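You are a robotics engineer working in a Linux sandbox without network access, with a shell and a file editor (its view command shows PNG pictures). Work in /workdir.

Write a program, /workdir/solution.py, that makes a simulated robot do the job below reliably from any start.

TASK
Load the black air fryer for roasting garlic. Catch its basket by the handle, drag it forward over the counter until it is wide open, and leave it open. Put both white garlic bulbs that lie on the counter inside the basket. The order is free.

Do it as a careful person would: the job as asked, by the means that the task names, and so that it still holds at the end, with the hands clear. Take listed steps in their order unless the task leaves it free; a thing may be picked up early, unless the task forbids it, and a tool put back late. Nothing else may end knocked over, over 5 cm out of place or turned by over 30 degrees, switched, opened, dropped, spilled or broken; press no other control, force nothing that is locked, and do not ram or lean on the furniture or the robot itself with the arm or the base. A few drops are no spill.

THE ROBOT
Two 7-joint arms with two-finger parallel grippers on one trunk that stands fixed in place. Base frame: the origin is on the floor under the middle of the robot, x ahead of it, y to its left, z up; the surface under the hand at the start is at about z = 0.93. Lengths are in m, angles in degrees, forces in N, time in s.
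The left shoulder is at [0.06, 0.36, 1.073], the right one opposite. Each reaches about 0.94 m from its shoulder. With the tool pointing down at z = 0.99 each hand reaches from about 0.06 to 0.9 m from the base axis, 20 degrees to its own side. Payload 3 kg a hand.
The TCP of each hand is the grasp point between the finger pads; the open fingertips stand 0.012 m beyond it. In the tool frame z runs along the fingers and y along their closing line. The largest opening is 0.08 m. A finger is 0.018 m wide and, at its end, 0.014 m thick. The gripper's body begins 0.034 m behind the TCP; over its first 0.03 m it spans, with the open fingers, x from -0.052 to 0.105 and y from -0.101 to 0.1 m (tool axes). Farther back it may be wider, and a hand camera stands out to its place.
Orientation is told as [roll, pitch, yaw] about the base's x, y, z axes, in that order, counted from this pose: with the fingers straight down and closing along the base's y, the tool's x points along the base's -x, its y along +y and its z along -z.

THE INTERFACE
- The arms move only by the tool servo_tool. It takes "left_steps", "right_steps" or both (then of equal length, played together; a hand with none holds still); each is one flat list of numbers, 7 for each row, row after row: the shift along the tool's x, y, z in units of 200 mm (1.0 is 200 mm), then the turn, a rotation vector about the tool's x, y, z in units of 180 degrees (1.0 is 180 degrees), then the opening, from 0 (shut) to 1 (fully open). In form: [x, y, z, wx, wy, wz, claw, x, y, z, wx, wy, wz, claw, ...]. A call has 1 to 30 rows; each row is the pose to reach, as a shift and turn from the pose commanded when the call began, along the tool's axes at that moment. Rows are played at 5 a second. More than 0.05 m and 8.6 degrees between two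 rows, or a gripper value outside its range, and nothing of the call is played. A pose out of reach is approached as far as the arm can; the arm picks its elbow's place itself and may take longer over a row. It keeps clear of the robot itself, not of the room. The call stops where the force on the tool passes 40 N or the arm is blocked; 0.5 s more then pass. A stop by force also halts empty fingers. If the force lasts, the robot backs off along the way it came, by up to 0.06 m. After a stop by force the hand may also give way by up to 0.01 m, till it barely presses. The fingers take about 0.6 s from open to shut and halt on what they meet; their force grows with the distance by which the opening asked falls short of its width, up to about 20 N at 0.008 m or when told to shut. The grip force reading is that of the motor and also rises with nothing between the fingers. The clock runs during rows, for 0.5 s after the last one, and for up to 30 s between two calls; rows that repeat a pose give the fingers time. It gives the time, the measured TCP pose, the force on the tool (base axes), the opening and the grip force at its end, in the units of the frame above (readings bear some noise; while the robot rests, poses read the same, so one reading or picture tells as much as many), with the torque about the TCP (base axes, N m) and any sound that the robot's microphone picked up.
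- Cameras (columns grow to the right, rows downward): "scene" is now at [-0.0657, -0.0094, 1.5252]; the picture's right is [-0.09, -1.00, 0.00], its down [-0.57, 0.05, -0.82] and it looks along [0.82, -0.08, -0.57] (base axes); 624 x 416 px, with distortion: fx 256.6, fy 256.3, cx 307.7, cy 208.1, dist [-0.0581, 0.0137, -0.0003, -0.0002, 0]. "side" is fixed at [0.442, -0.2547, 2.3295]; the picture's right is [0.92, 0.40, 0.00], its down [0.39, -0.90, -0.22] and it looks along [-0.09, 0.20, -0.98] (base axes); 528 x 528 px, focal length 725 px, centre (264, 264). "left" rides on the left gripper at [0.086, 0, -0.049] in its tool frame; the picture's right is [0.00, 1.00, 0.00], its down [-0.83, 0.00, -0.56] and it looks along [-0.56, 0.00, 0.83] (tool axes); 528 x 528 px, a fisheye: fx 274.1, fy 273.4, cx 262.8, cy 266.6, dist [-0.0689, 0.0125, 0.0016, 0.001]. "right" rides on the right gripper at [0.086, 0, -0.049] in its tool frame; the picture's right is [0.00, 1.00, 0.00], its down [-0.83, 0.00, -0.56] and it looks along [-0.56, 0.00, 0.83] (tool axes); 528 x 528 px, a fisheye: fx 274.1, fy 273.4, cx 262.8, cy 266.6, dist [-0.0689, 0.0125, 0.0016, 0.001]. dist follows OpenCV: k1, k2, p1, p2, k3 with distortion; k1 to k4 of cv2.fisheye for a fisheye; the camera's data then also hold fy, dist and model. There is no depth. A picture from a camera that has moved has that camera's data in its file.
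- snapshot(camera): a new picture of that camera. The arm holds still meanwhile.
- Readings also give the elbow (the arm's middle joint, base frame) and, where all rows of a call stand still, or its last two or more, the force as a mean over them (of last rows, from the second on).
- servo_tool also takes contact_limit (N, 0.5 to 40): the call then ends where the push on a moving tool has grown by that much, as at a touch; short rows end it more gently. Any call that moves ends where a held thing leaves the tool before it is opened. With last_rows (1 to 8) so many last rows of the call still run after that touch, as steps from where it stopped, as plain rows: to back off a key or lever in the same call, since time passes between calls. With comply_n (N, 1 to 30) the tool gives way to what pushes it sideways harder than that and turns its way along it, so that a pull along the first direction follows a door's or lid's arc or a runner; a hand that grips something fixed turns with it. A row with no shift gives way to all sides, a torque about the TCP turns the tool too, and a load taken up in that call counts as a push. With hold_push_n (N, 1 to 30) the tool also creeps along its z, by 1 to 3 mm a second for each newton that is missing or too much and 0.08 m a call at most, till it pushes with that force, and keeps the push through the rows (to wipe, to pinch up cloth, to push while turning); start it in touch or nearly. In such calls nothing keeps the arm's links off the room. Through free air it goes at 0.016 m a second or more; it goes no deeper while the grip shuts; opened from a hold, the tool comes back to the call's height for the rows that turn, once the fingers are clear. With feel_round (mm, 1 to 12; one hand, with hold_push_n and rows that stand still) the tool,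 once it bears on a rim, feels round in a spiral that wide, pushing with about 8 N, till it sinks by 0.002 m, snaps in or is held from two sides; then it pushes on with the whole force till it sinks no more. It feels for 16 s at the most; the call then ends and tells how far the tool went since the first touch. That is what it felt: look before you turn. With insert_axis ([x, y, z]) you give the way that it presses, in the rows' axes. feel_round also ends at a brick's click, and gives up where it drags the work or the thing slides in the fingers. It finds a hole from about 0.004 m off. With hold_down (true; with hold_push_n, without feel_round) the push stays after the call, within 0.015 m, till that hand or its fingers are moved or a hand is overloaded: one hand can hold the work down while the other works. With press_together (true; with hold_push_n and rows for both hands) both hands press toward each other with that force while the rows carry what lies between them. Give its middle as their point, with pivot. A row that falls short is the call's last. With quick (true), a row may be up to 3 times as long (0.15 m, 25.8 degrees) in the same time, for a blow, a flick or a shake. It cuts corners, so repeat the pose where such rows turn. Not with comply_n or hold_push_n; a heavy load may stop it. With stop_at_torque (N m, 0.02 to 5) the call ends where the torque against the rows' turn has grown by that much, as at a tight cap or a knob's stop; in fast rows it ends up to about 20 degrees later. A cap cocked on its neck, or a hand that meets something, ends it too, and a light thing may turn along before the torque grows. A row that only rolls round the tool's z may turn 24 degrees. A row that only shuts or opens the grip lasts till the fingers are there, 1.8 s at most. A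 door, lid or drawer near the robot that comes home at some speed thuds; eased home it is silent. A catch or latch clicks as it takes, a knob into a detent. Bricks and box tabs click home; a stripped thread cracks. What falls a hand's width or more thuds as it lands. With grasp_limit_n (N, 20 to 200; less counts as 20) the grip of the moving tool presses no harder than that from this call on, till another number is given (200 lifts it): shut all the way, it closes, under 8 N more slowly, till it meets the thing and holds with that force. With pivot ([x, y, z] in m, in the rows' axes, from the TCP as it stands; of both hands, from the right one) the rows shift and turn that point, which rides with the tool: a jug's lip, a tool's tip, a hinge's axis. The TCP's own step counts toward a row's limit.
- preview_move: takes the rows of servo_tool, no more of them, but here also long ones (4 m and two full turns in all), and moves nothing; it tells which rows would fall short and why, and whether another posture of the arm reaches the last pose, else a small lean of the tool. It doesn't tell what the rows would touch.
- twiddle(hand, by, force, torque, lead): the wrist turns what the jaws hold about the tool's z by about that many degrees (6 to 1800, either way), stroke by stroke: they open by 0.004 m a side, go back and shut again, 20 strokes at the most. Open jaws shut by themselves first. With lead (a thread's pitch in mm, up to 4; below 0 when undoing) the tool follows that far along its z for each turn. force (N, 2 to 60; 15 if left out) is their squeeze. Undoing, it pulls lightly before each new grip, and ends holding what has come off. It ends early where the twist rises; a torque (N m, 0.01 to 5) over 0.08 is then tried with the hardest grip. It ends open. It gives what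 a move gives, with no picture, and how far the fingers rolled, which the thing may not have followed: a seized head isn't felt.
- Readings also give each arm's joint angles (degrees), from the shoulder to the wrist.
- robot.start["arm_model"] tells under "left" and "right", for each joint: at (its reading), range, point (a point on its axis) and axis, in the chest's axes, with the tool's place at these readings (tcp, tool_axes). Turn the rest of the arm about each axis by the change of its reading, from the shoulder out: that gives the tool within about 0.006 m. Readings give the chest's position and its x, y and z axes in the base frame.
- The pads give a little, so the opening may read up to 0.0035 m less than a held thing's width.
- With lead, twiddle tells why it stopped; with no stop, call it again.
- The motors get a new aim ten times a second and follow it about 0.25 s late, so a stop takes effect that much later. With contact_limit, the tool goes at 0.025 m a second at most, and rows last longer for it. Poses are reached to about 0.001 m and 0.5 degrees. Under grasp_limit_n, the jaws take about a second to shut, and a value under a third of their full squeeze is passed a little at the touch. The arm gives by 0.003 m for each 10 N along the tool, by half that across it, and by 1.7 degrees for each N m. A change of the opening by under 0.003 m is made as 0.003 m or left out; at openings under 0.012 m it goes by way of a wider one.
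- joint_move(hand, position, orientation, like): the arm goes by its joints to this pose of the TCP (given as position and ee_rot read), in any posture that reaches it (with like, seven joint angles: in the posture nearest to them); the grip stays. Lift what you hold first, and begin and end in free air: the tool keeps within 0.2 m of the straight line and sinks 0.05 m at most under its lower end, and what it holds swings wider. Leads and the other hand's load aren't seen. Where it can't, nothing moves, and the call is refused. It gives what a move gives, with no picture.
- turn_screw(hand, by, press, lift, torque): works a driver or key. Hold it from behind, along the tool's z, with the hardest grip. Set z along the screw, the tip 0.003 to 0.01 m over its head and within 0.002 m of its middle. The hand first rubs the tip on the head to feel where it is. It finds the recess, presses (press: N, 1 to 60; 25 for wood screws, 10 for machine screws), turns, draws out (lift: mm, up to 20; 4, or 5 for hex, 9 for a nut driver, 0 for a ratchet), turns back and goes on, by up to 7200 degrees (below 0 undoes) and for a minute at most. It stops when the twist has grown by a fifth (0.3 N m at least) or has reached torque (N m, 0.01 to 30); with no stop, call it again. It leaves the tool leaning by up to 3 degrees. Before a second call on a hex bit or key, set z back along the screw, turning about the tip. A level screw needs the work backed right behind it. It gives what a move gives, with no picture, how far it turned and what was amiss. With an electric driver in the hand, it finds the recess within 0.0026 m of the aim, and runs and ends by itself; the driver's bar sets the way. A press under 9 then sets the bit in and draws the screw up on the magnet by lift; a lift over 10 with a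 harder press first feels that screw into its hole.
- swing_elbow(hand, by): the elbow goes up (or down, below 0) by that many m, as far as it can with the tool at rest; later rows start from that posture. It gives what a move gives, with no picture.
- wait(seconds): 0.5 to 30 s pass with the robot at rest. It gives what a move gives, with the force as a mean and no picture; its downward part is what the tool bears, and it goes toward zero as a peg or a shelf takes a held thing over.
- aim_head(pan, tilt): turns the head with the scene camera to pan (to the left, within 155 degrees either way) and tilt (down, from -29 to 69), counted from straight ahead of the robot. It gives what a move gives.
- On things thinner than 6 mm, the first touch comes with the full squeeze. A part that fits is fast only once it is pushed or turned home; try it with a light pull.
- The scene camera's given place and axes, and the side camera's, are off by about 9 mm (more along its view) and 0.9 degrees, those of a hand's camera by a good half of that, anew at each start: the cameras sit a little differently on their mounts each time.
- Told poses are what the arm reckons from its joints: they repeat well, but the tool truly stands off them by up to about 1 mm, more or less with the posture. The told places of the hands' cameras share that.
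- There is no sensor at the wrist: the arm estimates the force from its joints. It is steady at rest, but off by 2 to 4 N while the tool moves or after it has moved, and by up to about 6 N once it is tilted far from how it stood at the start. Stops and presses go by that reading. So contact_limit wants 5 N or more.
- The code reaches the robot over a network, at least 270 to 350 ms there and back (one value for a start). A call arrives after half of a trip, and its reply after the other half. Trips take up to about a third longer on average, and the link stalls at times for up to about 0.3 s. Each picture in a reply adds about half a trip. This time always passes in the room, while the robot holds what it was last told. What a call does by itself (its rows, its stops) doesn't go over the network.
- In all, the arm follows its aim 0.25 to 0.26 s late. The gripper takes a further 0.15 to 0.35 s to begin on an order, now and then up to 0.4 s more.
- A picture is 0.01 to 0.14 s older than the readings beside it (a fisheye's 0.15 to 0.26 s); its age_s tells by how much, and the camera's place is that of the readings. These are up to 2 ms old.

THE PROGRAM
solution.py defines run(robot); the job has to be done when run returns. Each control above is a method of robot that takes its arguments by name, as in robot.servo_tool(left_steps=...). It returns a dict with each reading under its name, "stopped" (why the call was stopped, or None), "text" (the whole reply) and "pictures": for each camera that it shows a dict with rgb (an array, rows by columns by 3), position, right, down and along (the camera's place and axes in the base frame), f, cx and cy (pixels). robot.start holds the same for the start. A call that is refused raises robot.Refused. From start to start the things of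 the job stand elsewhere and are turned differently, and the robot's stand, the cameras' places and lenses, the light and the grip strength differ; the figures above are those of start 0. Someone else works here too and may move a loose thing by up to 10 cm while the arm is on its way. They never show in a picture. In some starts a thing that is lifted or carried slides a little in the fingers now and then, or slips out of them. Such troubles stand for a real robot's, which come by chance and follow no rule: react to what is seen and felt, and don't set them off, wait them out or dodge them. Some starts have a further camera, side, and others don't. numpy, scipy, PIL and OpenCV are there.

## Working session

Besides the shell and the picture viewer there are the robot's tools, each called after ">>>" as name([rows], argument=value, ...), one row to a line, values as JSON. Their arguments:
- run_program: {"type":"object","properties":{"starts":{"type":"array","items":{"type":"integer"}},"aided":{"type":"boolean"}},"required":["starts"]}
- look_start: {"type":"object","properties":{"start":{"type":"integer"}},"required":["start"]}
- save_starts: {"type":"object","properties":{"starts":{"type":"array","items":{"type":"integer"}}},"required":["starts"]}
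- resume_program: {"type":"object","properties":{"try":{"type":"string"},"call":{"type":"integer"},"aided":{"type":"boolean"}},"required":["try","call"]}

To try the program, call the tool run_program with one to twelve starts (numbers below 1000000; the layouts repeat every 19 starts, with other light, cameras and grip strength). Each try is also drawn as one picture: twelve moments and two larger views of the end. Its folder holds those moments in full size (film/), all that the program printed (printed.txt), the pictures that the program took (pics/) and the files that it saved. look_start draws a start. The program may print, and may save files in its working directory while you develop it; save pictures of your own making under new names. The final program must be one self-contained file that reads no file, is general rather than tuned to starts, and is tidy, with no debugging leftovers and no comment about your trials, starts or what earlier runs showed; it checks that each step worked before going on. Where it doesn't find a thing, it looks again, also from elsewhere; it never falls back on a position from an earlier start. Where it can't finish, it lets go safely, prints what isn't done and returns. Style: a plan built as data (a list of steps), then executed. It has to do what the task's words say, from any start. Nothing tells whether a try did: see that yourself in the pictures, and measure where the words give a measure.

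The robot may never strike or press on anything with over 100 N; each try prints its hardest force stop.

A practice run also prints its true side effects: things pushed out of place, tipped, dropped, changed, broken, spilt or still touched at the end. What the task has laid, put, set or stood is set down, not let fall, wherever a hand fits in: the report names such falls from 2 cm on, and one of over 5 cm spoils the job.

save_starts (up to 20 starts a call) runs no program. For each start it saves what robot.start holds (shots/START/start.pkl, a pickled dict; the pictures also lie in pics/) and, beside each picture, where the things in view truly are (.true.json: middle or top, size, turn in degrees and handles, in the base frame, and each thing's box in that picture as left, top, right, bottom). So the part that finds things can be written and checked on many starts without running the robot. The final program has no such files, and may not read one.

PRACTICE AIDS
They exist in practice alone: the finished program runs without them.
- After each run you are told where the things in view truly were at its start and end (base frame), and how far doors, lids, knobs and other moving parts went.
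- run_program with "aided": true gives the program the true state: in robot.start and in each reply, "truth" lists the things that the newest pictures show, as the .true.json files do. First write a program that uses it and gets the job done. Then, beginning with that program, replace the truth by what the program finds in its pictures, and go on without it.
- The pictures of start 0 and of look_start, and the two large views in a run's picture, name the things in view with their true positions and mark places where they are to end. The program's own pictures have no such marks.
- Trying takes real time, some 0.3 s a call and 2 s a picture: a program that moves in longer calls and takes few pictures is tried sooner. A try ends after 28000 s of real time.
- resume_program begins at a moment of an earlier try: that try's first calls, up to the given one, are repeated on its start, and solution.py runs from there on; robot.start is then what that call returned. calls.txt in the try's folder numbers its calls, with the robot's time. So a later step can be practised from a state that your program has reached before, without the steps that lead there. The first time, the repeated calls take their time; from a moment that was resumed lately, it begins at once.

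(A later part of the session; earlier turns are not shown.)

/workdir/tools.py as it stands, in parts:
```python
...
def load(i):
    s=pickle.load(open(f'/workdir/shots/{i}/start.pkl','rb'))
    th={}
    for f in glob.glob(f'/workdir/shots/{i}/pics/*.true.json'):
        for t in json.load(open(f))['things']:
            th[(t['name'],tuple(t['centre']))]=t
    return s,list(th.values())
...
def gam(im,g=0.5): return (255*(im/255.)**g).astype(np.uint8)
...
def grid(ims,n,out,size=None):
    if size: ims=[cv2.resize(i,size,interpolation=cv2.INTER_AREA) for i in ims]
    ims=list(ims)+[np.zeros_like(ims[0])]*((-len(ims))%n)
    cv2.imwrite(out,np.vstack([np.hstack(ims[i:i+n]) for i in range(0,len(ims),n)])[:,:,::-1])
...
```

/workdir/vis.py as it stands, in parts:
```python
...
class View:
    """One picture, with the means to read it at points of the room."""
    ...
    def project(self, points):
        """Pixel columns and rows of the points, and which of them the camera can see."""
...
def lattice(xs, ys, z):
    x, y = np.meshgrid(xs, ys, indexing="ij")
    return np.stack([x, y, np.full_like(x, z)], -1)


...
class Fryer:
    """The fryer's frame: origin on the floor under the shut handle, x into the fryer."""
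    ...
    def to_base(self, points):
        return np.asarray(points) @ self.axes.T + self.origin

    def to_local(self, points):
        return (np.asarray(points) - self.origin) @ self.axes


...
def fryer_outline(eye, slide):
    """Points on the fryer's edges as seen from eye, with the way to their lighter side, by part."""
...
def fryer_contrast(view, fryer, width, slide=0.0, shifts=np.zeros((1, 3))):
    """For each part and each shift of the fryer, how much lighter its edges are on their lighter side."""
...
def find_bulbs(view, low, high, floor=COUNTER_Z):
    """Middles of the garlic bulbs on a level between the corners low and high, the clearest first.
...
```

```bash
cd /workdir && cat tools.py lib0.py model.py t_fry.py t_cal.py
```

```text
import pickle,json,glob,numpy as np
def load(i):
    s=pickle.load(open(f'/workdir/shots/{i}/start.pkl','rb'))
    th={}
    for f in glob.glob(f'/workdir/shots/{i}/pics/*.true.json'):
        for t in json.load(open(f))['things']:
            th[(t['name'],tuple(t['centre']))]=t
    return s,list(th.values())
import cv2
def gam(im,g=0.5): return (255*(im/255.)**g).astype(np.uint8)
def pic(path):
    p=json.load(open(path.replace('.png','.json')))
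    p={k:(np.array(v) if isinstance(v,list) else v) for k,v in p.items()}
    p['rgb']=cv2.imread(path)[:,:,::-1].copy()
    return p
def grid(ims,n,out,size=None):
    if size: ims=[cv2.resize(i,size,interpolation=cv2.INTER_AREA) for i in ims]
    ims=list(ims)+[np.zeros_like(ims[0])]*((-len(ims))%n)
    cv2.imwrite(out,np.vstack([np.hstack(ims[i:i+n]) for i in range(0,len(ims),n)])[:,:,::-1])
def project(p,P):
    P=np.asarray(P,float); d=P-p['position']
    x,y,z=d@p['right'],d@p['down'],d@p['along']
    k=p.get('dist'); fy=p.get('fy',p['f'])
    if p.get('model')=='fisheye':
        r=np.hypot(x,y)+1e-12; t=np.arctan2(r,z); t2=t*t
        s=t*(1+t2*(k[0]+t2*(k[1]+t2*(k[2]+t2*k[3]))))/r
        a,b=x*s,y*s
    else:
        a,b=x/z,y/z
        if k is not None:
            r2=a*a+b*b; s=1+r2*(k[0]+r2*(k[1]+r2*k[4]))
            a,b=a*s+2*k[2]*a*b+k[3]*(r2+2*a*a), b*s+k[2]*(r2+2*b*b)+2*k[3]*a*b
    return np.stack([p['cx']+p['f']*a,p['cy']+fy*b],-1)
def plane(p,o,ex,ey,xs,ys):
    P=np.array(o,float)+np.array(xs)[None,:,None]*np.array(ex,float)+np.array(ys)[:,None,None]*np.array(ey,float)
    uv=project(p,P).astype(np.float32)
    return cv2.remap(p['rgb'],uv[...,0],uv[...,1],cv2.INTER_CUBIC)
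def ruled(im,xs,ys,step=0.02):
    im=im.copy(); o=im.copy()
    for v in np.arange(np.ceil(min(xs)/step),np.floor(max(xs)/step)+1)*step:
        c=int(np.argmin(abs(xs-v))); cv2.line(o,(c,0),(c,im.shape[0]),(0,255,0),1); 
    for v in np.arange(np.ceil(min(ys)/step),np.floor(max(ys)/step)+1)*step:
        c=int(np.argmin(abs(ys-v))); cv2.line(o,(0,c),(im.shape[1],c),(0,255,0),1)
    im=cv2.addWeighted(im,0.7,o,0.3,0)
    for v in np.arange(np.ceil(min(xs)/step),np.floor(max(xs)/step)+1)*step:
        c=int(np.argmin(abs(xs-v))); cv2.putText(im,'%d'%round(v*1000),(c-10,12),0,0.35,(255,255,0),1)
    for v in np.arange(np.ceil(min(ys)/step),np.floor(max(ys)/step)+1)*step:
        c=int(np.argmin(abs(ys-v))); cv2.putText(im,'%d'%round(v*1000),(0,c+4),0,0.35,(255,255,0),1)
    return im
import numpy as np, pickle, cv2
from scipy.spatial.transform import Rotation as Rot
R0=np.diag([-1.,1,-1])
def rot(r,p,y): return Rot.from_euler('xyz',[r,p,y],degrees=True).as_matrix()@R0
class B:
    def __init__(s,robot):
        s.r=robot; s.last=robot.start; s.grip={'left':1.,'right':1.}; s.n=0
    def pose(s,h): return np.array(s.last[h+'_position']), rot(*s.last[h+'_ee_rot'])
    def rows(s,h,p,R,g,step=0.03,ang=6):
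        p0,Ra=s.pose(h)
        d=Ra.T@(np.array(p)-p0); w=Rot.from_matrix(Ra.T@R).as_rotvec(degrees=True)
        n=int(min(30,max(1,np.ceil(np.linalg.norm(d)/step),np.ceil(np.linalg.norm(w)/ang))))
        return [float(v) for i in range(1,n+1) for v in [*(d*i/n/0.2),*(w*i/n/180),g]]
    def go(s,h,p=None,R=None,g=None,step=0.03,hold=0,**k):
        p0,Ra=s.pose(h)
        p=p0 if p is None else p; R=Ra if R is None else R
        if g is not None: s.grip[h]=g
        rows=s.rows(h,p,R,s.grip[h],step)
        rows+=rows[-7:]*hold
        s.last=s.r.servo_tool(**{h+'_steps':rows},**k)
        L=s.last
        print('go',h,np.round(p,3),'->',L[h+'_position'],L[h+'_ee_rot'],'F',L[h+'_force'],'gap',L[h+'_finger_gap'],L[h+'_gripper_force'],'q',L[h+'_joint angles'],'stop',L['stopped'],list(L.get('pictures',{})),L['time_s'])
        return L
    def snap(s,c,name):
        L=s.r.snapshot(camera=c)
        pickle.dump(L,open(f'{name}.pkl','wb'))
        return L
import numpy as np
from scipy.spatial.transform import Rotation as Rot
R0=np.diag([-1.,1,-1])
def rot(r,p,y): return Rot.from_euler('xyz',[r,p,y],degrees=True).as_matrix()@R0
def boxpts(lo,hi,s=0.005):
    g=[np.linspace(a,b,max(2,int(np.ceil((b-a)/s))+1)) for a,b in zip(lo,hi)]
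    P=np.stack(np.meshgrid(*g,indexing='ij'),-1).reshape(-1,3)
    m=(np.isclose(P,lo)|np.isclose(P,hi)).any(1)
    return P[m]
def hand():
    parts={}
    bar=boxpts([-1*.02,-.102,-.105],[.02,.102,-.034],0.007)
    t=(-bar[:,2]-.034)/.071
    bar[:,0]*=(0.019+t*(0.004+0.009*(1-np.abs(bar[:,1])/0.102)))/0.02
    parts['bar']=np.c_[bar,np.zeros(len(bar))]
    bl=boxpts([-.052,-.017,-.083],[-.027,.017,-.044],0.007); parts['block']=np.c_[bl,np.zeros(len(bl))]
    c=boxpts([-.0145,-.016,-.025],[.0145,.016,0],0.007)
    al=np.array([-.56,0,.83]); dn=np.array([-.83,0,-.56])
    cam=np.array([.082,0,-.056])+c[:,:1]*dn+c[:,1:2]*[0,1,0]+c[:,2:]*al
    parts['cam']=np.c_[cam,np.zeros(len(cam))]
    parts['stalk']=np.array([[.026+.052*t,0,-.095+.022*t,.005] for t in np.linspace(0,1,8)])
    a=np.linspace(0,2*np.pi,32,endpoint=False)
    parts['l7']=np.array([[.044*np.cos(t),.044*np.sin(t),-z,0] for t in a for z in np.arange(.105,.29,.008)])
    parts['pilot']=np.array([[0,-y,-.13,.026] for y in (.04,.055,.066)]+[[0,y,-.115,.008] for y in (.05,.07,.095)])
    f=np.vstack([boxpts([-.01,s*.032-0,-.034],[.01,s*.032+.001,.012],0.008) for s in (-1,1)]+[boxpts([-.01,s*.05,-.034],[.01,s*.05+.001,.0],0.008) for s in (-1,1)])
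    parts['fing']=np.c_[f,np.zeros(len(f))]
    parts['garlic']=np.array([[0,0,0,.028]])
    return parts
def sdbox(P,lo,hi):
    c=(np.array(lo)+hi)/2; h=(np.array(hi)-lo)/2
    q=np.abs(P-c)-h
    return np.linalg.norm(np.maximum(q,0),axis=-1)+np.minimum(q.max(-1),0)
ENV={'panel':([.065,-.13,.93],[.094,.13,1.0974]),
 'wallL':([.09,.108,.93],[.33,.116,1.0885]),'wallR':([.09,-.116,.93],[.33,-.108,1.0885]),
 'wingL':([.07,.109,.93],[.132,.13,1.0974]),'wingR':([.07,-.13,.93],[.132,-.109,1.0974]),
 'back':([.311,-.13,.93],[.5,.13,1.11]),
 'body':([.258,-.13,1.099],[.55,.13,1.27]),
 'dialL':([.244,.03,1.145],[.26,.06,1.175]),'dialR':([.244,-.06,1.145],[.26,-.03,1.175])}
def sdf(P): return np.min([sdbox(P,*b) for b in ENV.values()],0)
class Arm:
    def __init__(s,m):
        s.q0=np.array(m['at']); s.pt=np.array(m['point'])+[0,0,1.073]; s.ax=np.array(m['axis']); s.ax/=np.linalg.norm(s.ax,axis=1)[:,None]
        s.tcp=np.array(m['tcp'])+[0,0,1.073]; s.R=np.array(m['tool_axes']).T; s.rng=np.array(m['range'])
        s.side=np.sign(s.pt[0,1])
    def fk(s,q):
        R=np.eye(3); t=np.zeros(3); pts=[];axs=[]
        for i in range(7):
            pts.append(R@s.pt[i]+t); axs.append(R@s.ax[i])
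            Ri=Rot.from_rotvec(s.ax[i]*np.radians(q[i]-s.q0[i])).as_matrix()
            t=t+R@(s.pt[i]-Ri@s.pt[i]); R=R@Ri
        return R@s.tcp+t,R@s.R,np.array(pts),np.array(axs)
    def spheres(s,q):
        p,R,pt,ax=s.fk(q)
        w=pt[5]; z=ax[4]*np.sign(ax[4]@(w-pt[3])); y=-s.side*ax[5]
        S=[]
        for yy,zz,r in [(0,0,.05),(.03,0,.05),(.06,0,.052),(.08,0,.052),(0,-.22,.06),(0,-.27,.06),(0,-.32,.06),(0,-.38,.06),(.045,-.18,.048),(.075,-.14,.035),(.083,-.11,.035),(.09,-.08,.037),(.09,-.05,.042)]:
            S.append([*(w+y*yy+z*zz),r])
        S.append([*pt[3],.075])
        for b in (.17,.207,.245): S.append([*(p-R[:,2]*b),.046])
        S.append([*((w+p-R[:,2]*.207)/2),.05])
        return np.array(S)
    def ik(s,p,R,q,n=30,qref=None):
        q=np.array(q,float)
        for _ in range(n):
            pp,RR,pt,ax=s.fk(q)
            e=np.r_[p-pp,Rot.from_matrix(R@RR.T).as_rotvec()]
            J=np.vstack([np.cross(ax,pp-pt).T,ax.T])
            Ji=J.T@np.linalg.inv(J@J.T+1e-5*np.eye(6))
            dq=Ji@e
            if qref is not None: dq+=0.3*(np.eye(7)-Ji@J)@np.radians(qref-q)
            q=np.clip(q+np.degrees(dq)*min(1,0.3/(np.abs(dq).max()+1e-9)),s.rng[:,0],s.rng[:,1])
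            if np.abs(dq).max()<1e-4: break
        return q
from tools import *
import time,vis
exec(open('vis.py').read().replace('#DBG ',''))
np.set_printoptions(suppress=True,precision=4,legacy='1.25')
for f in sorted(glob.glob('runs/006*/data2.pkl')):
    D=pickle.load(open(f,'rb')); H=D['H']; print('=====',f)
    S=View(D['scene']['pic']); t=time.time()
    F=find_fryer(S); print('coarse',F.origin[:2]-H[:2],time.time()-t)
    T=[View(D[f'cal_{h}{k}']['pic'],D['mount'][h]) for h in('left','right') for k in range(2)]
    g=lattice(np.arange(H[0]-.29,H[0]+.02,.002),np.arange(-.55,.55,.002),COUNTER_Z)
    m=fit_mount([S],g,T); print('scene mount',m)
    S=View(D['scene']['pic'],m)
    F=find_fryer(S); print('coarse',F.origin[:2]-H[:2])
    V=[View(D[k]['pic'],D['mount']['right']) for k in('fry0','fry1')]
    F2=refine_fryer(V,F); print('fine',F2.origin[:2]-H[:2],F2.yaw,'slide',measure_slide(S,F2),time.time()-t)
    for k in ('scene','g0a','g0b','g1a','g1b'):
        G=np.array([t['centre'] for t in D[k]['truth'] if t['name']=='garlic bulb'])
        if k=='scene': v=S; lo,hi=(H[0]-.32,-.7),(H[0]+.05,.7)
        else:
            h='left' if D[k]['pic']['position'][1]>H[1] else 'right'; v=View(D[k]['pic'],D['mount'][h]); y=v.position[1]
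            lo,hi=(H[0]-.32,y-.16),(H[0]+.05,y+.16)
        out=[]
        for c,p,w in find_bulbs(v,lo,hi)[:4]:
            d=p[:2]-G[:,:2]; i=np.linalg.norm(d,axis=1).argmin()
            out.append('%.2f %s w%.2f/%.2f'%(c,(d[i]*1000).round(1) if np.linalg.norm(d[i])<.02 else 'X'+str((p-H)[:2].round(2)),*w))
        print(k,*out,sep=' | ')
from tools import *
from vis import *
import time
np.set_printoptions(suppress=True,precision=4)
ims=[]
for f in sorted(glob.glob('runs/006*/data.pkl')):
    D=pickle.load(open(f,'rb'))
    H=np.array([t for t in D['scene']['truth'] if t['name']=='air fryer basket'][0]['handles'][0])
    D['H']=H; D['mount']={}
    for h,s in (('left',1),('right',-1)):
        t=time.time()
        V=[View(D[f'cal_{h}{k}']['pic']) for k in range(3)]
        g=lattice(np.arange(H[0]-.29,H[0]+.02,.002),s*.26+np.arange(-.25,.25,.002),COUNTER_Z)
        m=fit_mount(V,g); D['mount'][h]=m
        print(f,h,m[:3]*1000,np.degrees(m[3:]),round(time.time()-t,2))
    pickle.dump(D,open(f.replace('data','data2'),'wb'))
    for k,x0 in (('fry0',0.065),('fry1',0.065)):
        v=View(D[k]['pic'],D['mount']['right']); p=dict(v.picture); p['position']=v.position; p['right'],p['down'],p['along']=v.axes.T; p['rgb']=gam(p['rgb'],.5)
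        xs=np.arange(0.16,-0.16,-0.00062); ys=np.arange(1.22,0.90,-0.00062)
        if len(ims)<4: ims.append(ruled(plane(p,[H[0]+x0,H[1],0],[0,1,0],[0,0,1],xs,ys),xs,ys))
p=dict(D['scene']['pic']); p['rgb']=gam(p['rgb'],.5); ims.append(ruled(plane(p,[H[0]+x0,H[1],0],[0,1,0],[0,0,1],xs,ys),xs,ys))
ims.append(cv2.resize(D['scene']['pic']['rgb'],ims[0].shape[1::-1]))
grid(ims,3,'v/a.png')
```

```bash
cd /workdir && cat solution.py; ls runs; ls shots/0 shots/0/pics
```

```text
import numpy as np, pickle, cv2
from scipy.spatial.transform import Rotation as Rot
R0=np.diag([-1.,1,-1])
def rot(r,p,y): return Rot.from_euler('xyz',[r,p,y],degrees=True).as_matrix()@R0
class B:
    def __init__(s,robot):
        s.r=robot; s.last=robot.start; s.grip={'left':1.,'right':1.}; s.n=0
    def pose(s,h): return np.array(s.last[h+'_position']), rot(*s.last[h+'_ee_rot'])
    def rows(s,h,p,R,g,step=0.03,ang=6):
        p0,Ra=s.pose(h)
        d=Ra.T@(np.array(p)-p0); w=Rot.from_matrix(Ra.T@R).as_rotvec(degrees=True)
        n=int(min(30,max(1,np.ceil(np.linalg.norm(d)/step),np.ceil(np.linalg.norm(w)/ang))))
        return [float(v) for i in range(1,n+1) for v in [*(d*i/n/0.2),*(w*i/n/180),g]]
    def go(s,h,p=None,R=None,g=None,step=0.03,hold=0,**k):
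        p0,Ra=s.pose(h)
        p=p0 if p is None else p; R=Ra if R is None else R
        if g is not None: s.grip[h]=g
        rows=s.rows(h,p,R,s.grip[h],step)
        rows+=rows[-7:]*hold
        s.last=s.r.servo_tool(**{h+'_steps':rows},**k)
        L=s.last
        print('go',h,np.round(p,3),'->',L[h+'_position'],L[h+'_ee_rot'],'F',L[h+'_force'],'gap',L[h+'_finger_gap'],L[h+'_gripper_force'],'q',L[h+'_joint angles'],'stop',L['stopped'],list(L.get('pictures',{})),L['time_s'])
        return L
    def snap(s,c,name):
        L=s.r.snapshot(camera=c)
        pickle.dump(L,open(f'{name}.pkl','wb'))
        return L
import io,contextlib
def run(robot):
    b=B(robot)
    def q(*a,**k):
        with contextlib.redirect_stdout(io.StringIO()): L=b.go(*a,hold=0,**k)
        h=a[0]
        print(h,a[1],'->',L[h+'_position'],L[h+'_ee_rot'],L[h+'_joint angles'],L[h+'_elbow'],L['stopped'],[l for l in L['text'].split('\n') if ':' not in l])
    def pv(h,p,R):
        r=robot.preview_move(**{h+'_steps':b.rows(h,p,R,1.)})
        print('PV',p,{k:v for k,v in r.items() if k not in('truth','pictures')})
    q('left',[0.30,0.2,1.22],rot(0,0,0)); q('left',[0.30,0.45,1.22],rot(0,0,0))
    q('right',[0.30,-0.3,1.22],rot(0,0,0))
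    q('right',[0.27,-0.36,1.15],rot(0,0,0))
    pv('right',[0.27,-0.36,0.957],rot(0,0,0))
    pv('right',[0.27,-0.36,0.957],rot(0,-20,0))
    pv('right',[0.30,-0.36,1.10],rot(0,0,0))
    q('right',[0.27,-0.36,0.957],rot(0,0,0))
    q('right',[0.27,-0.36,1.15],rot(0,0,0))
    q('right',[0.32,-0.40,1.15],rot(0,0,0))
    q('right',[0.32,-0.40,0.957],rot(0,0,0))
    q('right',[0.32,-0.40,0.957],rot(0,-15,0))
    q('right',[0.32,-0.40,1.15],rot(0,0,0))
    q('right',[0.32,-0.1,1.15],rot(0,0,0))
    q('right',[0.32,0.05,1.15],rot(0,-30,0))
    q('right',[0.30,-0.45,1.22],rot(0,0,0))
    q('right',[0.30,-0.62,1.25],rot(0,0,0))
    q('left',[0.32,0.0,1.17],rot(0,0,0))
    q('left',[0.32,-0.36,1.15],rot(0,0,0))
    q('left',[0.28,-0.36,0.957],rot(0,0,0))
002_start0
003_start3
004_start0
005_start0
006_start1
006_start4
006_start5
006_start6
007_start16
shots/0:
pics
start.pkl

shots/0/pics:
000_left.json
000_left.png
000_left.true.json
000_right.json
000_right.png
000_right.true.json
000_scene.json
000_scene.png
000_scene.true.json
000_side.json
000_side.png
000_side.true.json
```

```bash
cd /workdir && cat > t_v.py <<'E'
from tools import *
from vis import *
ims=[]
for f in sorted(glob.glob('runs/006*/data2.pkl'))[:2]:
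    D=pickle.load(open(f,'rb')); H=D['H']
    F=Fryer(H[0],H[1],0)
    for k in ('fry0','fry1'):
        v=View(D[k]['pic'],D['mount']['right'])
        im=gam(D[k]['pic']['rgb'],.55).copy()
        print(k,D[k]['read'].get('right_position') if D[k]['read'] else None, v.position-H, v.axes[:,2])
        for n,(P,o) in fryer_outline(F.to_local(v.position),0).items():
            u,w,s=v.project(F.to_base(P))
            for a,b,c in zip(u,w,s): cv2.circle(im,(int(round(a)),int(round(b))),1,(0,255,0) if c else (255,0,0),-1)
        ims.append(im)
grid(ims,2,'v/a.png')
E
python3 t_v.py
```

```text
fry0 [0.4028, 0.0003, 1.154] [-0.24185763 -0.00233734  0.13799655] [ 0.80319314  0.0008219  -0.59578504]
fry1 [0.4726, -0.0009, 1.1063] [-0.17412558 -0.00272002  0.06220962] [ 0.93296976 -0.00332782 -0.36001831]
fry0 [0.4531, 0.0998, 1.1549] [-0.23910615 -0.00196885  0.13698043] [ 0.80735716  0.00420482 -0.59003544]
fry1 [0.5222, 0.1001, 1.106] [-0.1718711  -0.00126893  0.06189595] [ 0.93281582  0.00142781 -0.36045199]
```

View /workdir/v/a.png

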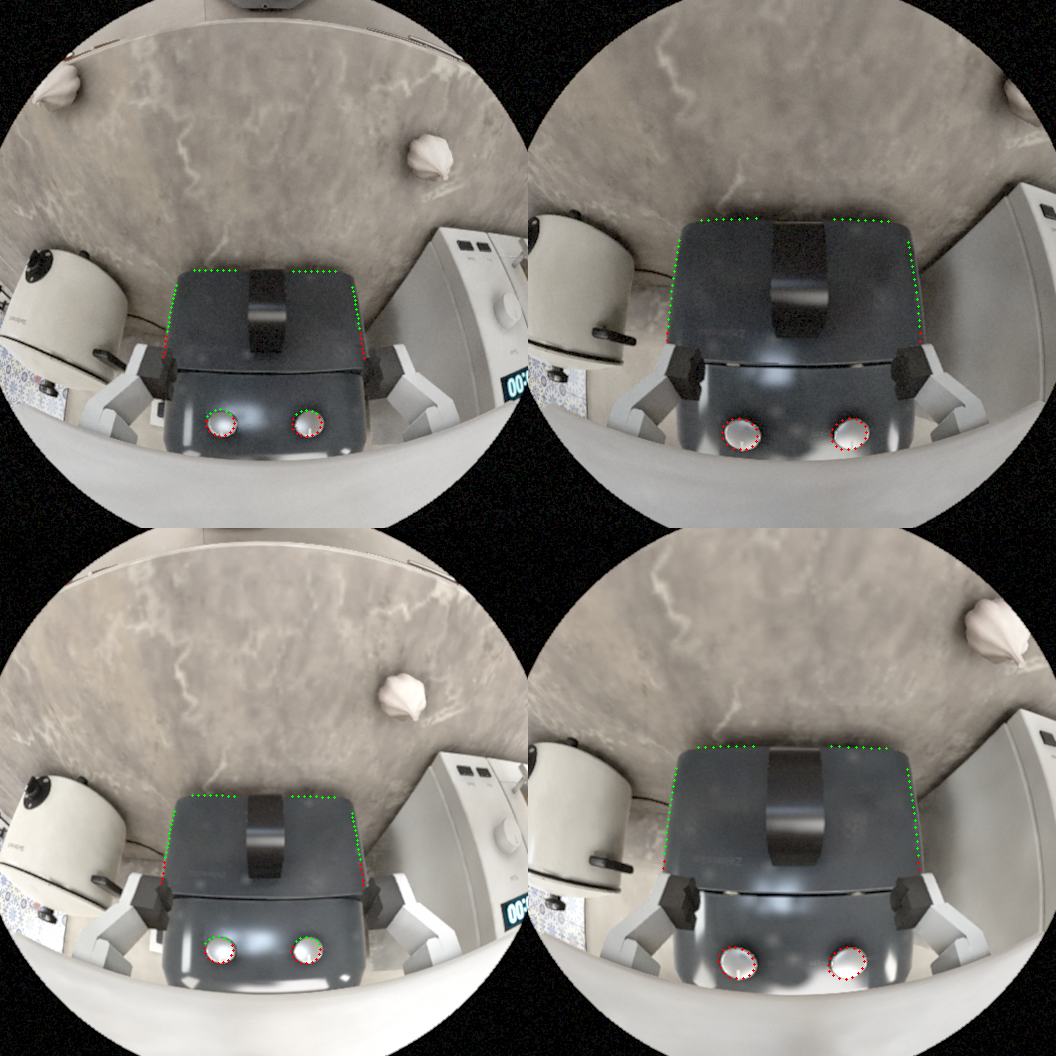

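```bash
cd /workdir && sed -i 's/((b < 0.55) \& (np.abs(a) < 0.25))/((b < 0.68) \& (np.abs(a) < 0.29))/' vis.py && python3 t_fry.py
```

```text
===== runs/006_start1/data2.pkl
{'left': 0.44, 'right': 0.36, 'foot': 0.21, 'left dial': 0.27, 'right dial': 0.19} 0.4780759 0.4163081
coarse [0.042 0.008] 0.15327048301696777
[14, 59, 112, 69] 200 0.00039
scene mount [ 0.0007  0.0148  0.0132 -0.0108  0.0073 -0.0061]
{'left': 0.72, 'right': 0.66, 'foot': 0.46, 'left dial': 0.58, 'right dial': 0.56} 1.0602684 0.5045812
coarse [-0.012  0.002]
0.5410979986190796
fine [-0.0016  0.0015] 0.25699131384812085 slide 0.011999999999999999 1.1957128047943115
scene | 0.66 [-5.  1.] w0.12/0.23 | 0.54 [-5.  2.] w0.13/0.25 | 0.24 X[-0.17  0.68] w0.80/0.37 | 0.13 X[-0.08  0.57] w0.22/0.22
g0a | 0.75 [-3.5  1.6] w0.08/0.16 | 0.13 X[-0.07  0.22] w0.15/0.16 | 0.08 X[0.  0.1] w0.16/0.16 | 0.08 X[-0.28  0.06] w0.09/0.12
g0b | 0.65 [-6.  -0.5] w0.11/0.16 | 0.04 X[-0.2   0.23] w0.15/0.15 | 0.04 X[-0.2   0.23] w0.15/0.15 | 0.02 X[-0.16  0.12] w0.17/0.16
g1a | 0.58 [-5.   1.6] w0.14/0.24 | 0.21 X[-0.31 -0.09] w0.16/0.15 | 0.12 X[-0.31 -0.23] w0.16/0.16 | 0.10 X[ 0.04 -0.2 ] w0.23/0.23
g1b | 0.57 [-8.   1.6] w0.15/0.24 | 0.08 X[-0.21 -0.39] w0.22/0.22 | 0.06 X[-0.08 -0.16] w0.25/0.23 | 0.06 X[-0.19 -0.39] w0.21/0.20
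===== runs/006_start4/data2.pkl
{'left': 0.46, 'right': 0.23, 'foot': 0.53, 'left dial': 0.75, 'right dial': 0.67} 0.7532755 0.46204153
coarse [-0.02 -0.02] 0.15148711204528809
[208, 269, 203, 292] 774 0.00035
scene mount [-0.0014 -0.0001 -0.017   0.0003 -0.0107 -0.0152]
{'left': 0.48, 'right': 0.38, 'foot': 0.44, 'left dial': 0.65, 'right dial': 0.56} 0.878803 0.42555508
coarse [-0.014 -0.002]
0.5503633618354797
fine [-0.0012  0.0018] 0.10397111566043807 slide 0.0 1.0852415561676025
scene | 0.77 [-7.5 -0.5] w0.07/0.17 | 0.47 [-7.5  2.5] w0.07/0.18 | 0.25 X[ 0.03 -0.75] w0.05/0.07 | 0.23 X[-0.14 -0.81] w0.04/0.04
g0a | 0.80 [-5.   0.5] w0.19/0.29 | 0.11 X[-0.01  0.26] w0.13/0.28 | 0.08 X[-0.11  0.3 ] w0.27/0.28 | 0.08 X[-0.04 -0.03] w0.29/0.28
g0b | 0.81 [-7.   1.1] w0.21/0.30 | 0.13 X[-0.11  0.21] w0.28/0.27 | 0.04 X[0.03 0.16] w0.30/0.30 | 0.03 X[-0.12  0.  ] w0.28/0.27
g1a | 0.37 X[-0.15 -0.53] w0.48/0.24 | 0.36 [-4.   0.5] w0.12/0.22 | 0.07 X[ 0.06 -0.32] w0.09/0.11 | 0.07 X[-0.32 -0.47] w0.13/0.14
g1b | 0.47 [-9.5  0.1] w0.14/0.21 | 0.13 X[-0.16 -0.55] w0.59/0.23 | 0.06 X[-0.28 -0.31] w0.18/0.21 | 0.06 X[-0.28 -0.39] w0.17/0.22
===== runs/006_start5/data2.pkl
{'left': 0.52, 'right': 0.43, 'foot': 0.32, 'left dial': 0.7, 'right dial': 0.43} 0.805715 0.38750803
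coarse [ 0.01  -0.014] 0.10652518272399902
[197, 263, 199, 251] 781 0.00021
scene mount [-0.0035 -0.0009 -0.0002 -0.0139 -0.0133  0.0016]
{'left': 0.49, 'right': 0.42, 'foot': 0.32, 'left dial': 0.8, 'right dial': 0.64} 0.84887856 0.39973813
coarse [-0.008 -0.002]
0.5785552263259888
fine [0.0007 0.0019] -0.15132716036170346 slide 0.0 1.017970323562622
scene | 0.86 [-5.5 -3. ] w0.17/0.22 | 0.71 [-5.5 -2. ] w0.14/0.21 | 0.29 X[-0.15 -0.31] w0.56/0.26 | 0.27 X[-0.13 -0.81] w0.10/0.09
g0a | 0.75 [-3.  -0.1] w0.08/0.15 | 0.36 X[-0.01  0.39] w0.01/0.05 | 0.19 X[-0.01  0.59] w0.01/0.10 | 0.12 X[-0.15  0.56] w0.75/0.18
g0b | 0.73 [-3.5  3.8] w0.11/0.14 | 0.16 X[-0.1   0.56] w0.14/0.14 | 0.07 X[-0.1   0.54] w0.13/0.15 | 0.03 X[-0.18  0.44] w0.15/0.15
g1a | 0.70 [-3.  -1.4] w0.12/0.15 | 0.64 [-2.   0.1] w0.11/0.16 | 0.16 X[-0.32  0.22] w0.10/0.11 | 0.09 X[-0.08  0.22] w0.15/0.16
g1b | 0.73 [-6.   0.4] w0.08/0.15 | 0.07 X[-0.27  0.19] w0.11/0.16 | 0.02 X[-0.27  0.24] w0.14/0.15 | 0.00 X[-0.33  0.24] w0.11/0.14
===== runs/006_start6/data2.pkl
{'left': 0.55, 'right': 0.53, 'foot': 0.48, 'left dial': 0.79, 'right dial': 0.72} 1.0982275 0.567979
coarse [0. 0.] 0.1150825023651123
[218, 206, 206, 248] 778 0.0003
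scene mount [ 0.0039 -0.0034 -0.0063 -0.012  -0.0062  0.0018]
{'left': 0.56, 'right': 0.53, 'foot': 0.51, 'left dial': 0.66, 'right dial': 0.57} 1.0793438 0.58364254
coarse [-0.012  0.   ]
0.5271884202957153
fine [0.001  0.0016] 0.24931165535466704 slide 0.006 1.1013147830963135
scene | 0.80 [-2.5 -1.5] w0.06/0.16 | 0.73 [-4.5 -0.5] w0.07/0.18 | 0.23 X[ 0.05 -0.76] w0.02/0.05 | 0.18 X[-0.15 -0.42] w0.46/0.20
g0a | 0.71 [-2.5  1.3] w0.10/0.18 | 0.40 [-1.  -0.2] w0.09/0.18 | 0.18 X[-0.3   0.17] w0.13/0.10 | 0.08 X[-0.16  0.1 ] w0.19/0.18
g0b | 0.87 [-5.  -0.4] w0.08/0.16 | 0.52 [-5.   3.6] w0.12/0.17 | 0.11 X[-0.13  0.21] w0.16/0.16 | 0.08 X[-0.27  0.17] w0.11/0.17
g1a | 0.66 [-2.  -0.5] w0.13/0.17 | 0.46 [-1.5 -2.5] w0.10/0.17 | 0.09 X[-0.29  0.09] w0.12/0.11 | 0.07 X[-0.07  0.21] w0.17/0.17
g1b | 0.84 [-6.  -0.8] w0.10/0.17 | 0.50 [-6.  -3.8] w0.10/0.17 | 0.18 X[-0.04  0.08] w0.18/0.16 | 0.06 X[-0.2  -0.13] w0.18/0.16
```

```bash
cd /workdir && cat > t_v.py <<'E'
from tools import *
from vis import *
import vis
np.set_printoptions(suppress=True,precision=1,legacy='1.25',linewidth=200)
DD=[pickle.load(open(f,'rb')) for f in sorted(glob.glob('runs/006*/data2.pkl'))]
sh=lattice([0],np.arange(-.006,.006,.0002),0).reshape(-1,3)
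for D in DD:
    H=D['H'];F=Fryer(H[0],H[1],0)
    for k in('fry0','fry1'):
        v=View(D[k]['pic'],D['mount']['right'])
        s=fryer_contrast(v,F,0.0012,0,sh)
        shz=np.outer(np.arange(-.008,.008,.0002),[0,0,1]); s2=fryer_contrast(v,F,0.0012,0,shz)
        print(k,{n:round(sh[a.argmax(),1]*1000,1) for n,a in s.items() if n!='foot'},{n:round(shz[a.argmax(),2]*1000,1) for n,a in s2.items() if n not in('left','right')})
for mid,sq in((.022,.021),(.018,.021),(.016,.021),(.018,.024),(.02,.025)):
    vis.BULB_MIDDLE=mid; vis.BULB_SQUAT=sq; E={}
    for D in DD:
        H=D['H']
        for k in('g0a','g0b','g1a','g1b'):
            G=np.array([t['centre'] for t in D[k]['truth'] if t['name']=='garlic bulb'])
            h='left' if D[k]['pic']['position'][1]>H[1] else 'right'; v=View(D[k]['pic'],D['mount'][h]); y=v.position[1]
            for c,p,w in find_bulbs(v,(H[0]-.32,y-.16),(H[0]+.05,y+.16))[:3]:
                d=p[:2]-G[:,:2]; i=np.linalg.norm(d,axis=1).argmin()
                if np.linalg.norm(d[i])<.02 and c>.3: E.setdefault(k[2],[]).append([*(d[i]*1000),c*10])
    print(mid,sq,[(k,np.mean(e,0),np.std(e,0)) for k,e in E.items()])
print([t for t in DD[0]['g0b']['truth'] if t['name']=='garlic bulb'], DD[0]['g0b']['read'])
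grid([gam(D[k]['pic']['rgb'][100:428,100:428],.7) for D in DD for k in('g0b','g1b')],4,'v/a.png')
E
python3 t_v.py
```

```text
fry0 {'left': 3.8, 'right': 0.6, 'left dial': 2.8, 'right dial': 1.6} {'foot': -8.0, 'left dial': 0.6, 'right dial': 1.6}
fry1 {'left': 3.2, 'right': 0.8, 'left dial': 2.4, 'right dial': 2.2} {'foot': -5.2, 'left dial': 2.0, 'right dial': 0.4}
fry0 {'left': 3.4, 'right': 1.0, 'left dial': 2.4, 'right dial': 1.2} {'foot': -8.0, 'left dial': 0.4, 'right dial': 0.8}
fry1 {'left': 2.8, 'right': 1.0, 'left dial': 2.6, 'right dial': 2.0} {'foot': -6.6, 'left dial': 1.2, 'right dial': 0.4}
fry0 {'left': 1.4, 'right': 1.6, 'left dial': 1.6, 'right dial': 1.2} {'foot': -8.0, 'left dial': 0.6, 'right dial': 1.0}
fry1 {'left': 1.4, 'right': 2.0, 'left dial': 2.0, 'right dial': 2.4} {'foot': -5.2, 'left dial': -0.4, 'right dial': -0.4}
fry0 {'left': 2.2, 'right': 2.2, 'left dial': 2.0, 'right dial': 1.6} {'foot': -8.0, 'left dial': 1.2, 'right dial': 2.2}
fry1 {'left': 2.0, 'right': 2.6, 'left dial': 1.4, 'right dial': 2.6} {'foot': -8.0, 'left dial': -0.2, 'right dial': -0.2}
0.022 0.021 [('a', array([-3. ,  0.1,  6.2]), array([1.3, 1.2, 1.4])), ('b', array([-6.2,  0.5,  6.7]), array([1.6, 2.1, 1.4]))]
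0.018 0.021 [('a', array([-1.6,  0.4,  6.2]), array([1. , 0.7, 1.5])), ('b', array([-1.4,  0.6,  6.9]), array([1.2, 0.6, 1.4]))]
0.016 0.021 [('a', array([-1.1,  0.5,  6.4]), array([1.1, 0.8, 1.5])), ('b', array([0.9, 0.7, 7. ]), array([1.2, 1.5, 1.3]))]
0.018 0.024 [('a', array([-1.6,  0.4,  6.1]), array([1. , 0.7, 1.4])), ('b', array([-0.3,  0.8,  6.6]), array([1.2, 1.1, 1.5]))]
0.02 0.025 [('a', array([-2.3,  0.2,  6.2]), array([1.3, 1. , 1.4])), ('b', array([-1.9,  0.4,  6.3]), array([1.2, 1. , 1.6]))]
[{'name': 'garlic bulb', 'centre': [0.436, 0.243, 0.957], 'size': [0.054, 0.054, 0.054], 'yaw': -177.0, 'tilt': 0, 'foot_top_z': [0.93, 0.984]}, {'name': 'garlic bulb', 'centre': [0.317, -0.205, 0.957], 'size': [0.054, 0.054, 0.054], 'yaw': -177.0, 'tilt': 0, 'foot_top_z': [0.93, 0.984]}] {'stopped': None, 'text': "time_s: 43.2\nleft_position: [0.3873, 0.1698, 1.0278]\nleft_ee_rot: [-0.1, -20.1, -0.1]\nleft_force: [0.3, 0.3, -1.1]\nleft_mean force: [0.15, 0.06, -1.38]\nleft_wrist_torque: [0.0, -0.01, 0.0]\nleft_finger_gap: 0.0799\nleft_gripper_force: 0.1\nleft_joint angles: [20.9, -36.1, 13.2, 164.7, -5.2, 33.7, 36.6]\nleft_elbow: [-0.0599, 0.3861, 1.3761]\nright_position: [0.302, -0.4503, 1.221]\nright_ee_rot: [-0.1, 0.2, 0.0]\nright_force: [-0.6, 1.0, -0.8]\nright_mean force: [-0.69, 0.99, -0.84]\nright_wrist_torque: [-0.07, -0.16, -0.01]\nright_finger_gap: 0.0799\nright_gripper_force: 0.1\nright_joint angles: [4.5, -56.7, -14.1, 140.6, -11.9, 95.4, -4.4]\nright_elbow: [-0.1581, -0.3969, 1.3131]\nleft joints allow a turn about the tool's z of: [290.0, -130.0]\nchest position: [-0.0001, -0.0001, 1.073]\nchest axes: [[1.0, 0.0, 0.0], [0.0, 1.0, 0.0], [0.0, 0.0, 1.0]]\nhead pan, tilt: [-0.1, 45.0]", 'time_s': 43.2, 'left_position': [0.3873, 0.1698, 1.0278], 'left_ee_rot':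 [-0.1, -20.1, -0.1], 'left_force': [0.3, 0.3, -1.1], 'left_mean force': [0.15, 0.06, -1.38], 'left_wrist_torque': [0.0, -0.01, 0.0], 'left_finger_gap': 0.0799, 'left_gripper_force': 0.1, 'left_joint angles': [20.9, -36.1, 13.2, 164.7, -5.2, 33.7, 36.6], 'left_elbow': [-0.0599, 0.3861, 1.3761], 'right_position': [0.302, -0.4503, 1.221], 'right_ee_rot': [-0.1, 0.2, 0.0], 'right_force': [-0.6, 1.0, -0.8], 'right_mean force': [-0.69, 0.99, -0.84], 'right_wrist_torque': [-0.07, -0.16, -0.01], 'right_finger_gap': 0.0799, 'right_gripper_force': 0.1, 'right_joint angles': [4.5, -56.7, -14.1, 140.6, -11.9, 95.4, -4.4], 'right_elbow': [-0.1581, -0.3969, 1.3131], "left joints allow a turn about the tool's z of": [290.0, -130.0], 'chest position': [-0.0001, -0.0001, 1.073], 'chest axes': [[1.0, 0.0, 0.0], [0.0, 1.0, 0.0], [0.0, 0.0, 1.0]], 'head pan, tilt': [-0.1, 45.0]}
```

View /workdir/v/a.png

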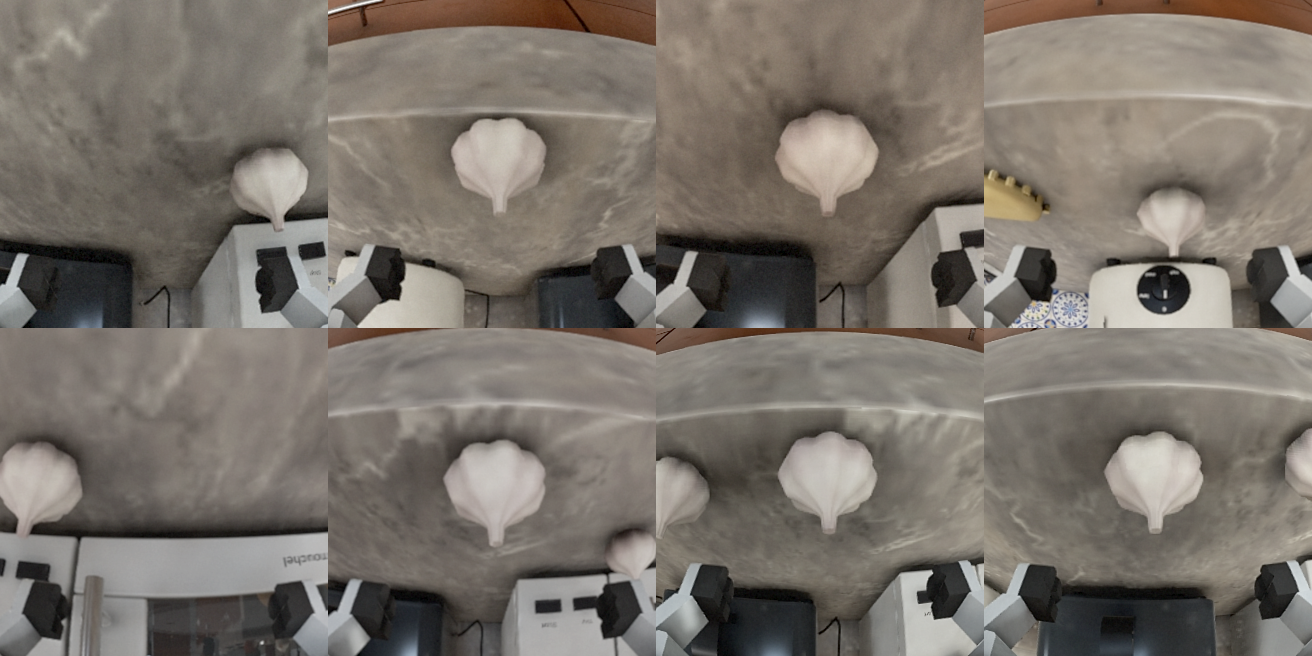

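```bash
cd /workdir && cat > t_v.py <<'E'
from tools import *
from vis import *
np.set_printoptions(suppress=True,precision=3,legacy='1.25',linewidth=200)
for i in range(19):
    s,th=load(i)
    b=[t for t in th if t['name']=='air fryer basket'][0]; H=np.array(b['handles'][0])
    print(i,H[:2],[ (np.array(t['centre'])-H)[:2] for t in th if t['name']=='garlic bulb'],[(np.array(t['centre'])-H)[:2] for t in th if 'empan' in t['name']])
print([t for t in th if 'fryer' in t['name']])
ims=[]
for f in sorted(glob.glob('runs/006*/data2.pkl')):
    D=pickle.load(open(f,'rb')); H=D['H']
    v=View(D['scene']['pic']); g=lattice(np.arange(H[0]+.15,H[0]-.35,-.003),np.arange(H[1]+.75,H[1]-.75,-.003),.93)
    u,w,s=v.project(g)
    ims.append(gam(cv2.remap(D['scene']['pic']['rgb'],u.astype('f4'),w.astype('f4'),cv2.INTER_LINEAR),.7))
grid(ims,2,'v/a.png')
E
python3 t_v.py
```

```text
0 [0.492 0.05 ] [array([-0.112,  0.239]), array([-0.096, -0.364])] [array([-0.107, -0.5  ])]
1 [0.542 0.   ] [array([-0.13,  0.17]), array([-0.225, -0.205])] []
2 [0.542 0.05 ] [array([-0.135,  0.199]), array([-0.185, -0.329])] [array([-0.08, -0.5 ])]
3 [0.592 0.05 ] [array([-0.195, -0.126]), array([-0.199, -0.294])] [array([-0.147, -0.677])]
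4 [0.592 0.1  ] [array([-0.104,  0.143]), array([-0.214, -0.399])] []
5 [0.592 0.1  ] [array([-0.099,  0.418]), array([-0.204,  0.208])] [array([-0.147, -0.339])]
6 [0.542 0.05 ] [array([-0.21 ,  0.147]), array([-0.196,  0.04 ])] []
7 [0.492 0.   ] [array([-0.055, -0.186]), array([-0.208, -0.254])] [array([-0.146, -0.664])]
8 [0.542 0.05 ] [array([-0.12 ,  0.165]), array([-0.166, -0.219])] [array([-0.147, -0.397])]
9 [0.592 0.   ] [array([-0.204,  0.303]), array([-0.093, -0.203])] [array([-0.182, -0.5  ])]
10 [0.542 0.1  ] [array([-0.172, -0.198]), array([-0.045, -0.302])] [array([-0.146, -0.656])]
11 [0.592 0.05 ] [array([-0.157, -0.231]), array([-0.209, -0.403])] [array([-0.147, -0.65 ])]
12 [0.542 0.   ] [array([-0.173,  0.265]), array([-0.091, -0.126])] [array([-0.087, -0.5  ])]
13 [0.542 0.05 ] [array([-0.212, -0.108]), array([-0.216, -0.346])] [array([-0.147, -0.613])]
14 [0.492 0.05 ] [array([-0.14 , -0.141]), array([-0.212, -0.334])] [array([-0.146, -0.65 ])]
15 [0.542 0.05 ] [array([-0.225,  0.078]), array([-0.218, -0.479])] []
16 [0.492 0.   ] [array([-0.19 ,  0.078]), array([-0.087, -0.413])] []
17 [0.542 0.05 ] [array([-0.186,  0.082]), array([-0.104, -0.475])] []
18 [0.592 0.05 ] [array([-0.16,  0.24]), array([-0.053, -0.319])] [array([-0.146, -0.605])]
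[{'name': 'air fryer basket', 'centre': [0.717, 0.05, 1.018], 'handles': [[0.592, 0.05, 1.036]], 'moves': 'slides', 'axis': [-1.0, 0.0, 0.0], 'now': 0.0, 'shut_open': [0.0, 0.195], 'box': [29, 205, 230, 360]}, {'name': 'air fryer temperature dial', 'centre': [0.648, 0.095, 1.16], 'handles': [[0.647, 0.095, 1.16]], 'moves': 'turns', 'axis': [1.0, 0.0, 0.0], 'pivot': [0.655, 0.095, 1.16], 'now': 0.0, 'shut_open': [0.0, 270.0], 'box': [77, 334, 110, 374]}, {'name': 'air fryer timer dial', 'centre': [0.648, 0.005, 1.16], 'handles': [[0.647, 0.005, 1.16]], 'moves': 'turns', 'axis': [1.0, 0.0, 0.0], 'pivot': [0.655, 0.005, 1.16], 'now': 0.0, 'shut_open': [0.0, 270.0], 'box': [19, 322, 52, 362]}, {'name': 'air fryer cord', 'centre': [0.952, 0.23, 1.021], 'corners': [[0.886, 0.204, 0.968], [0.89, 0.187, 0.98], [0.978, 0.235, 1.163], [0.971, 0.238, 0.969]], 'top_z': 1.17, 'box': [234, 351, 265, 468]}]
```

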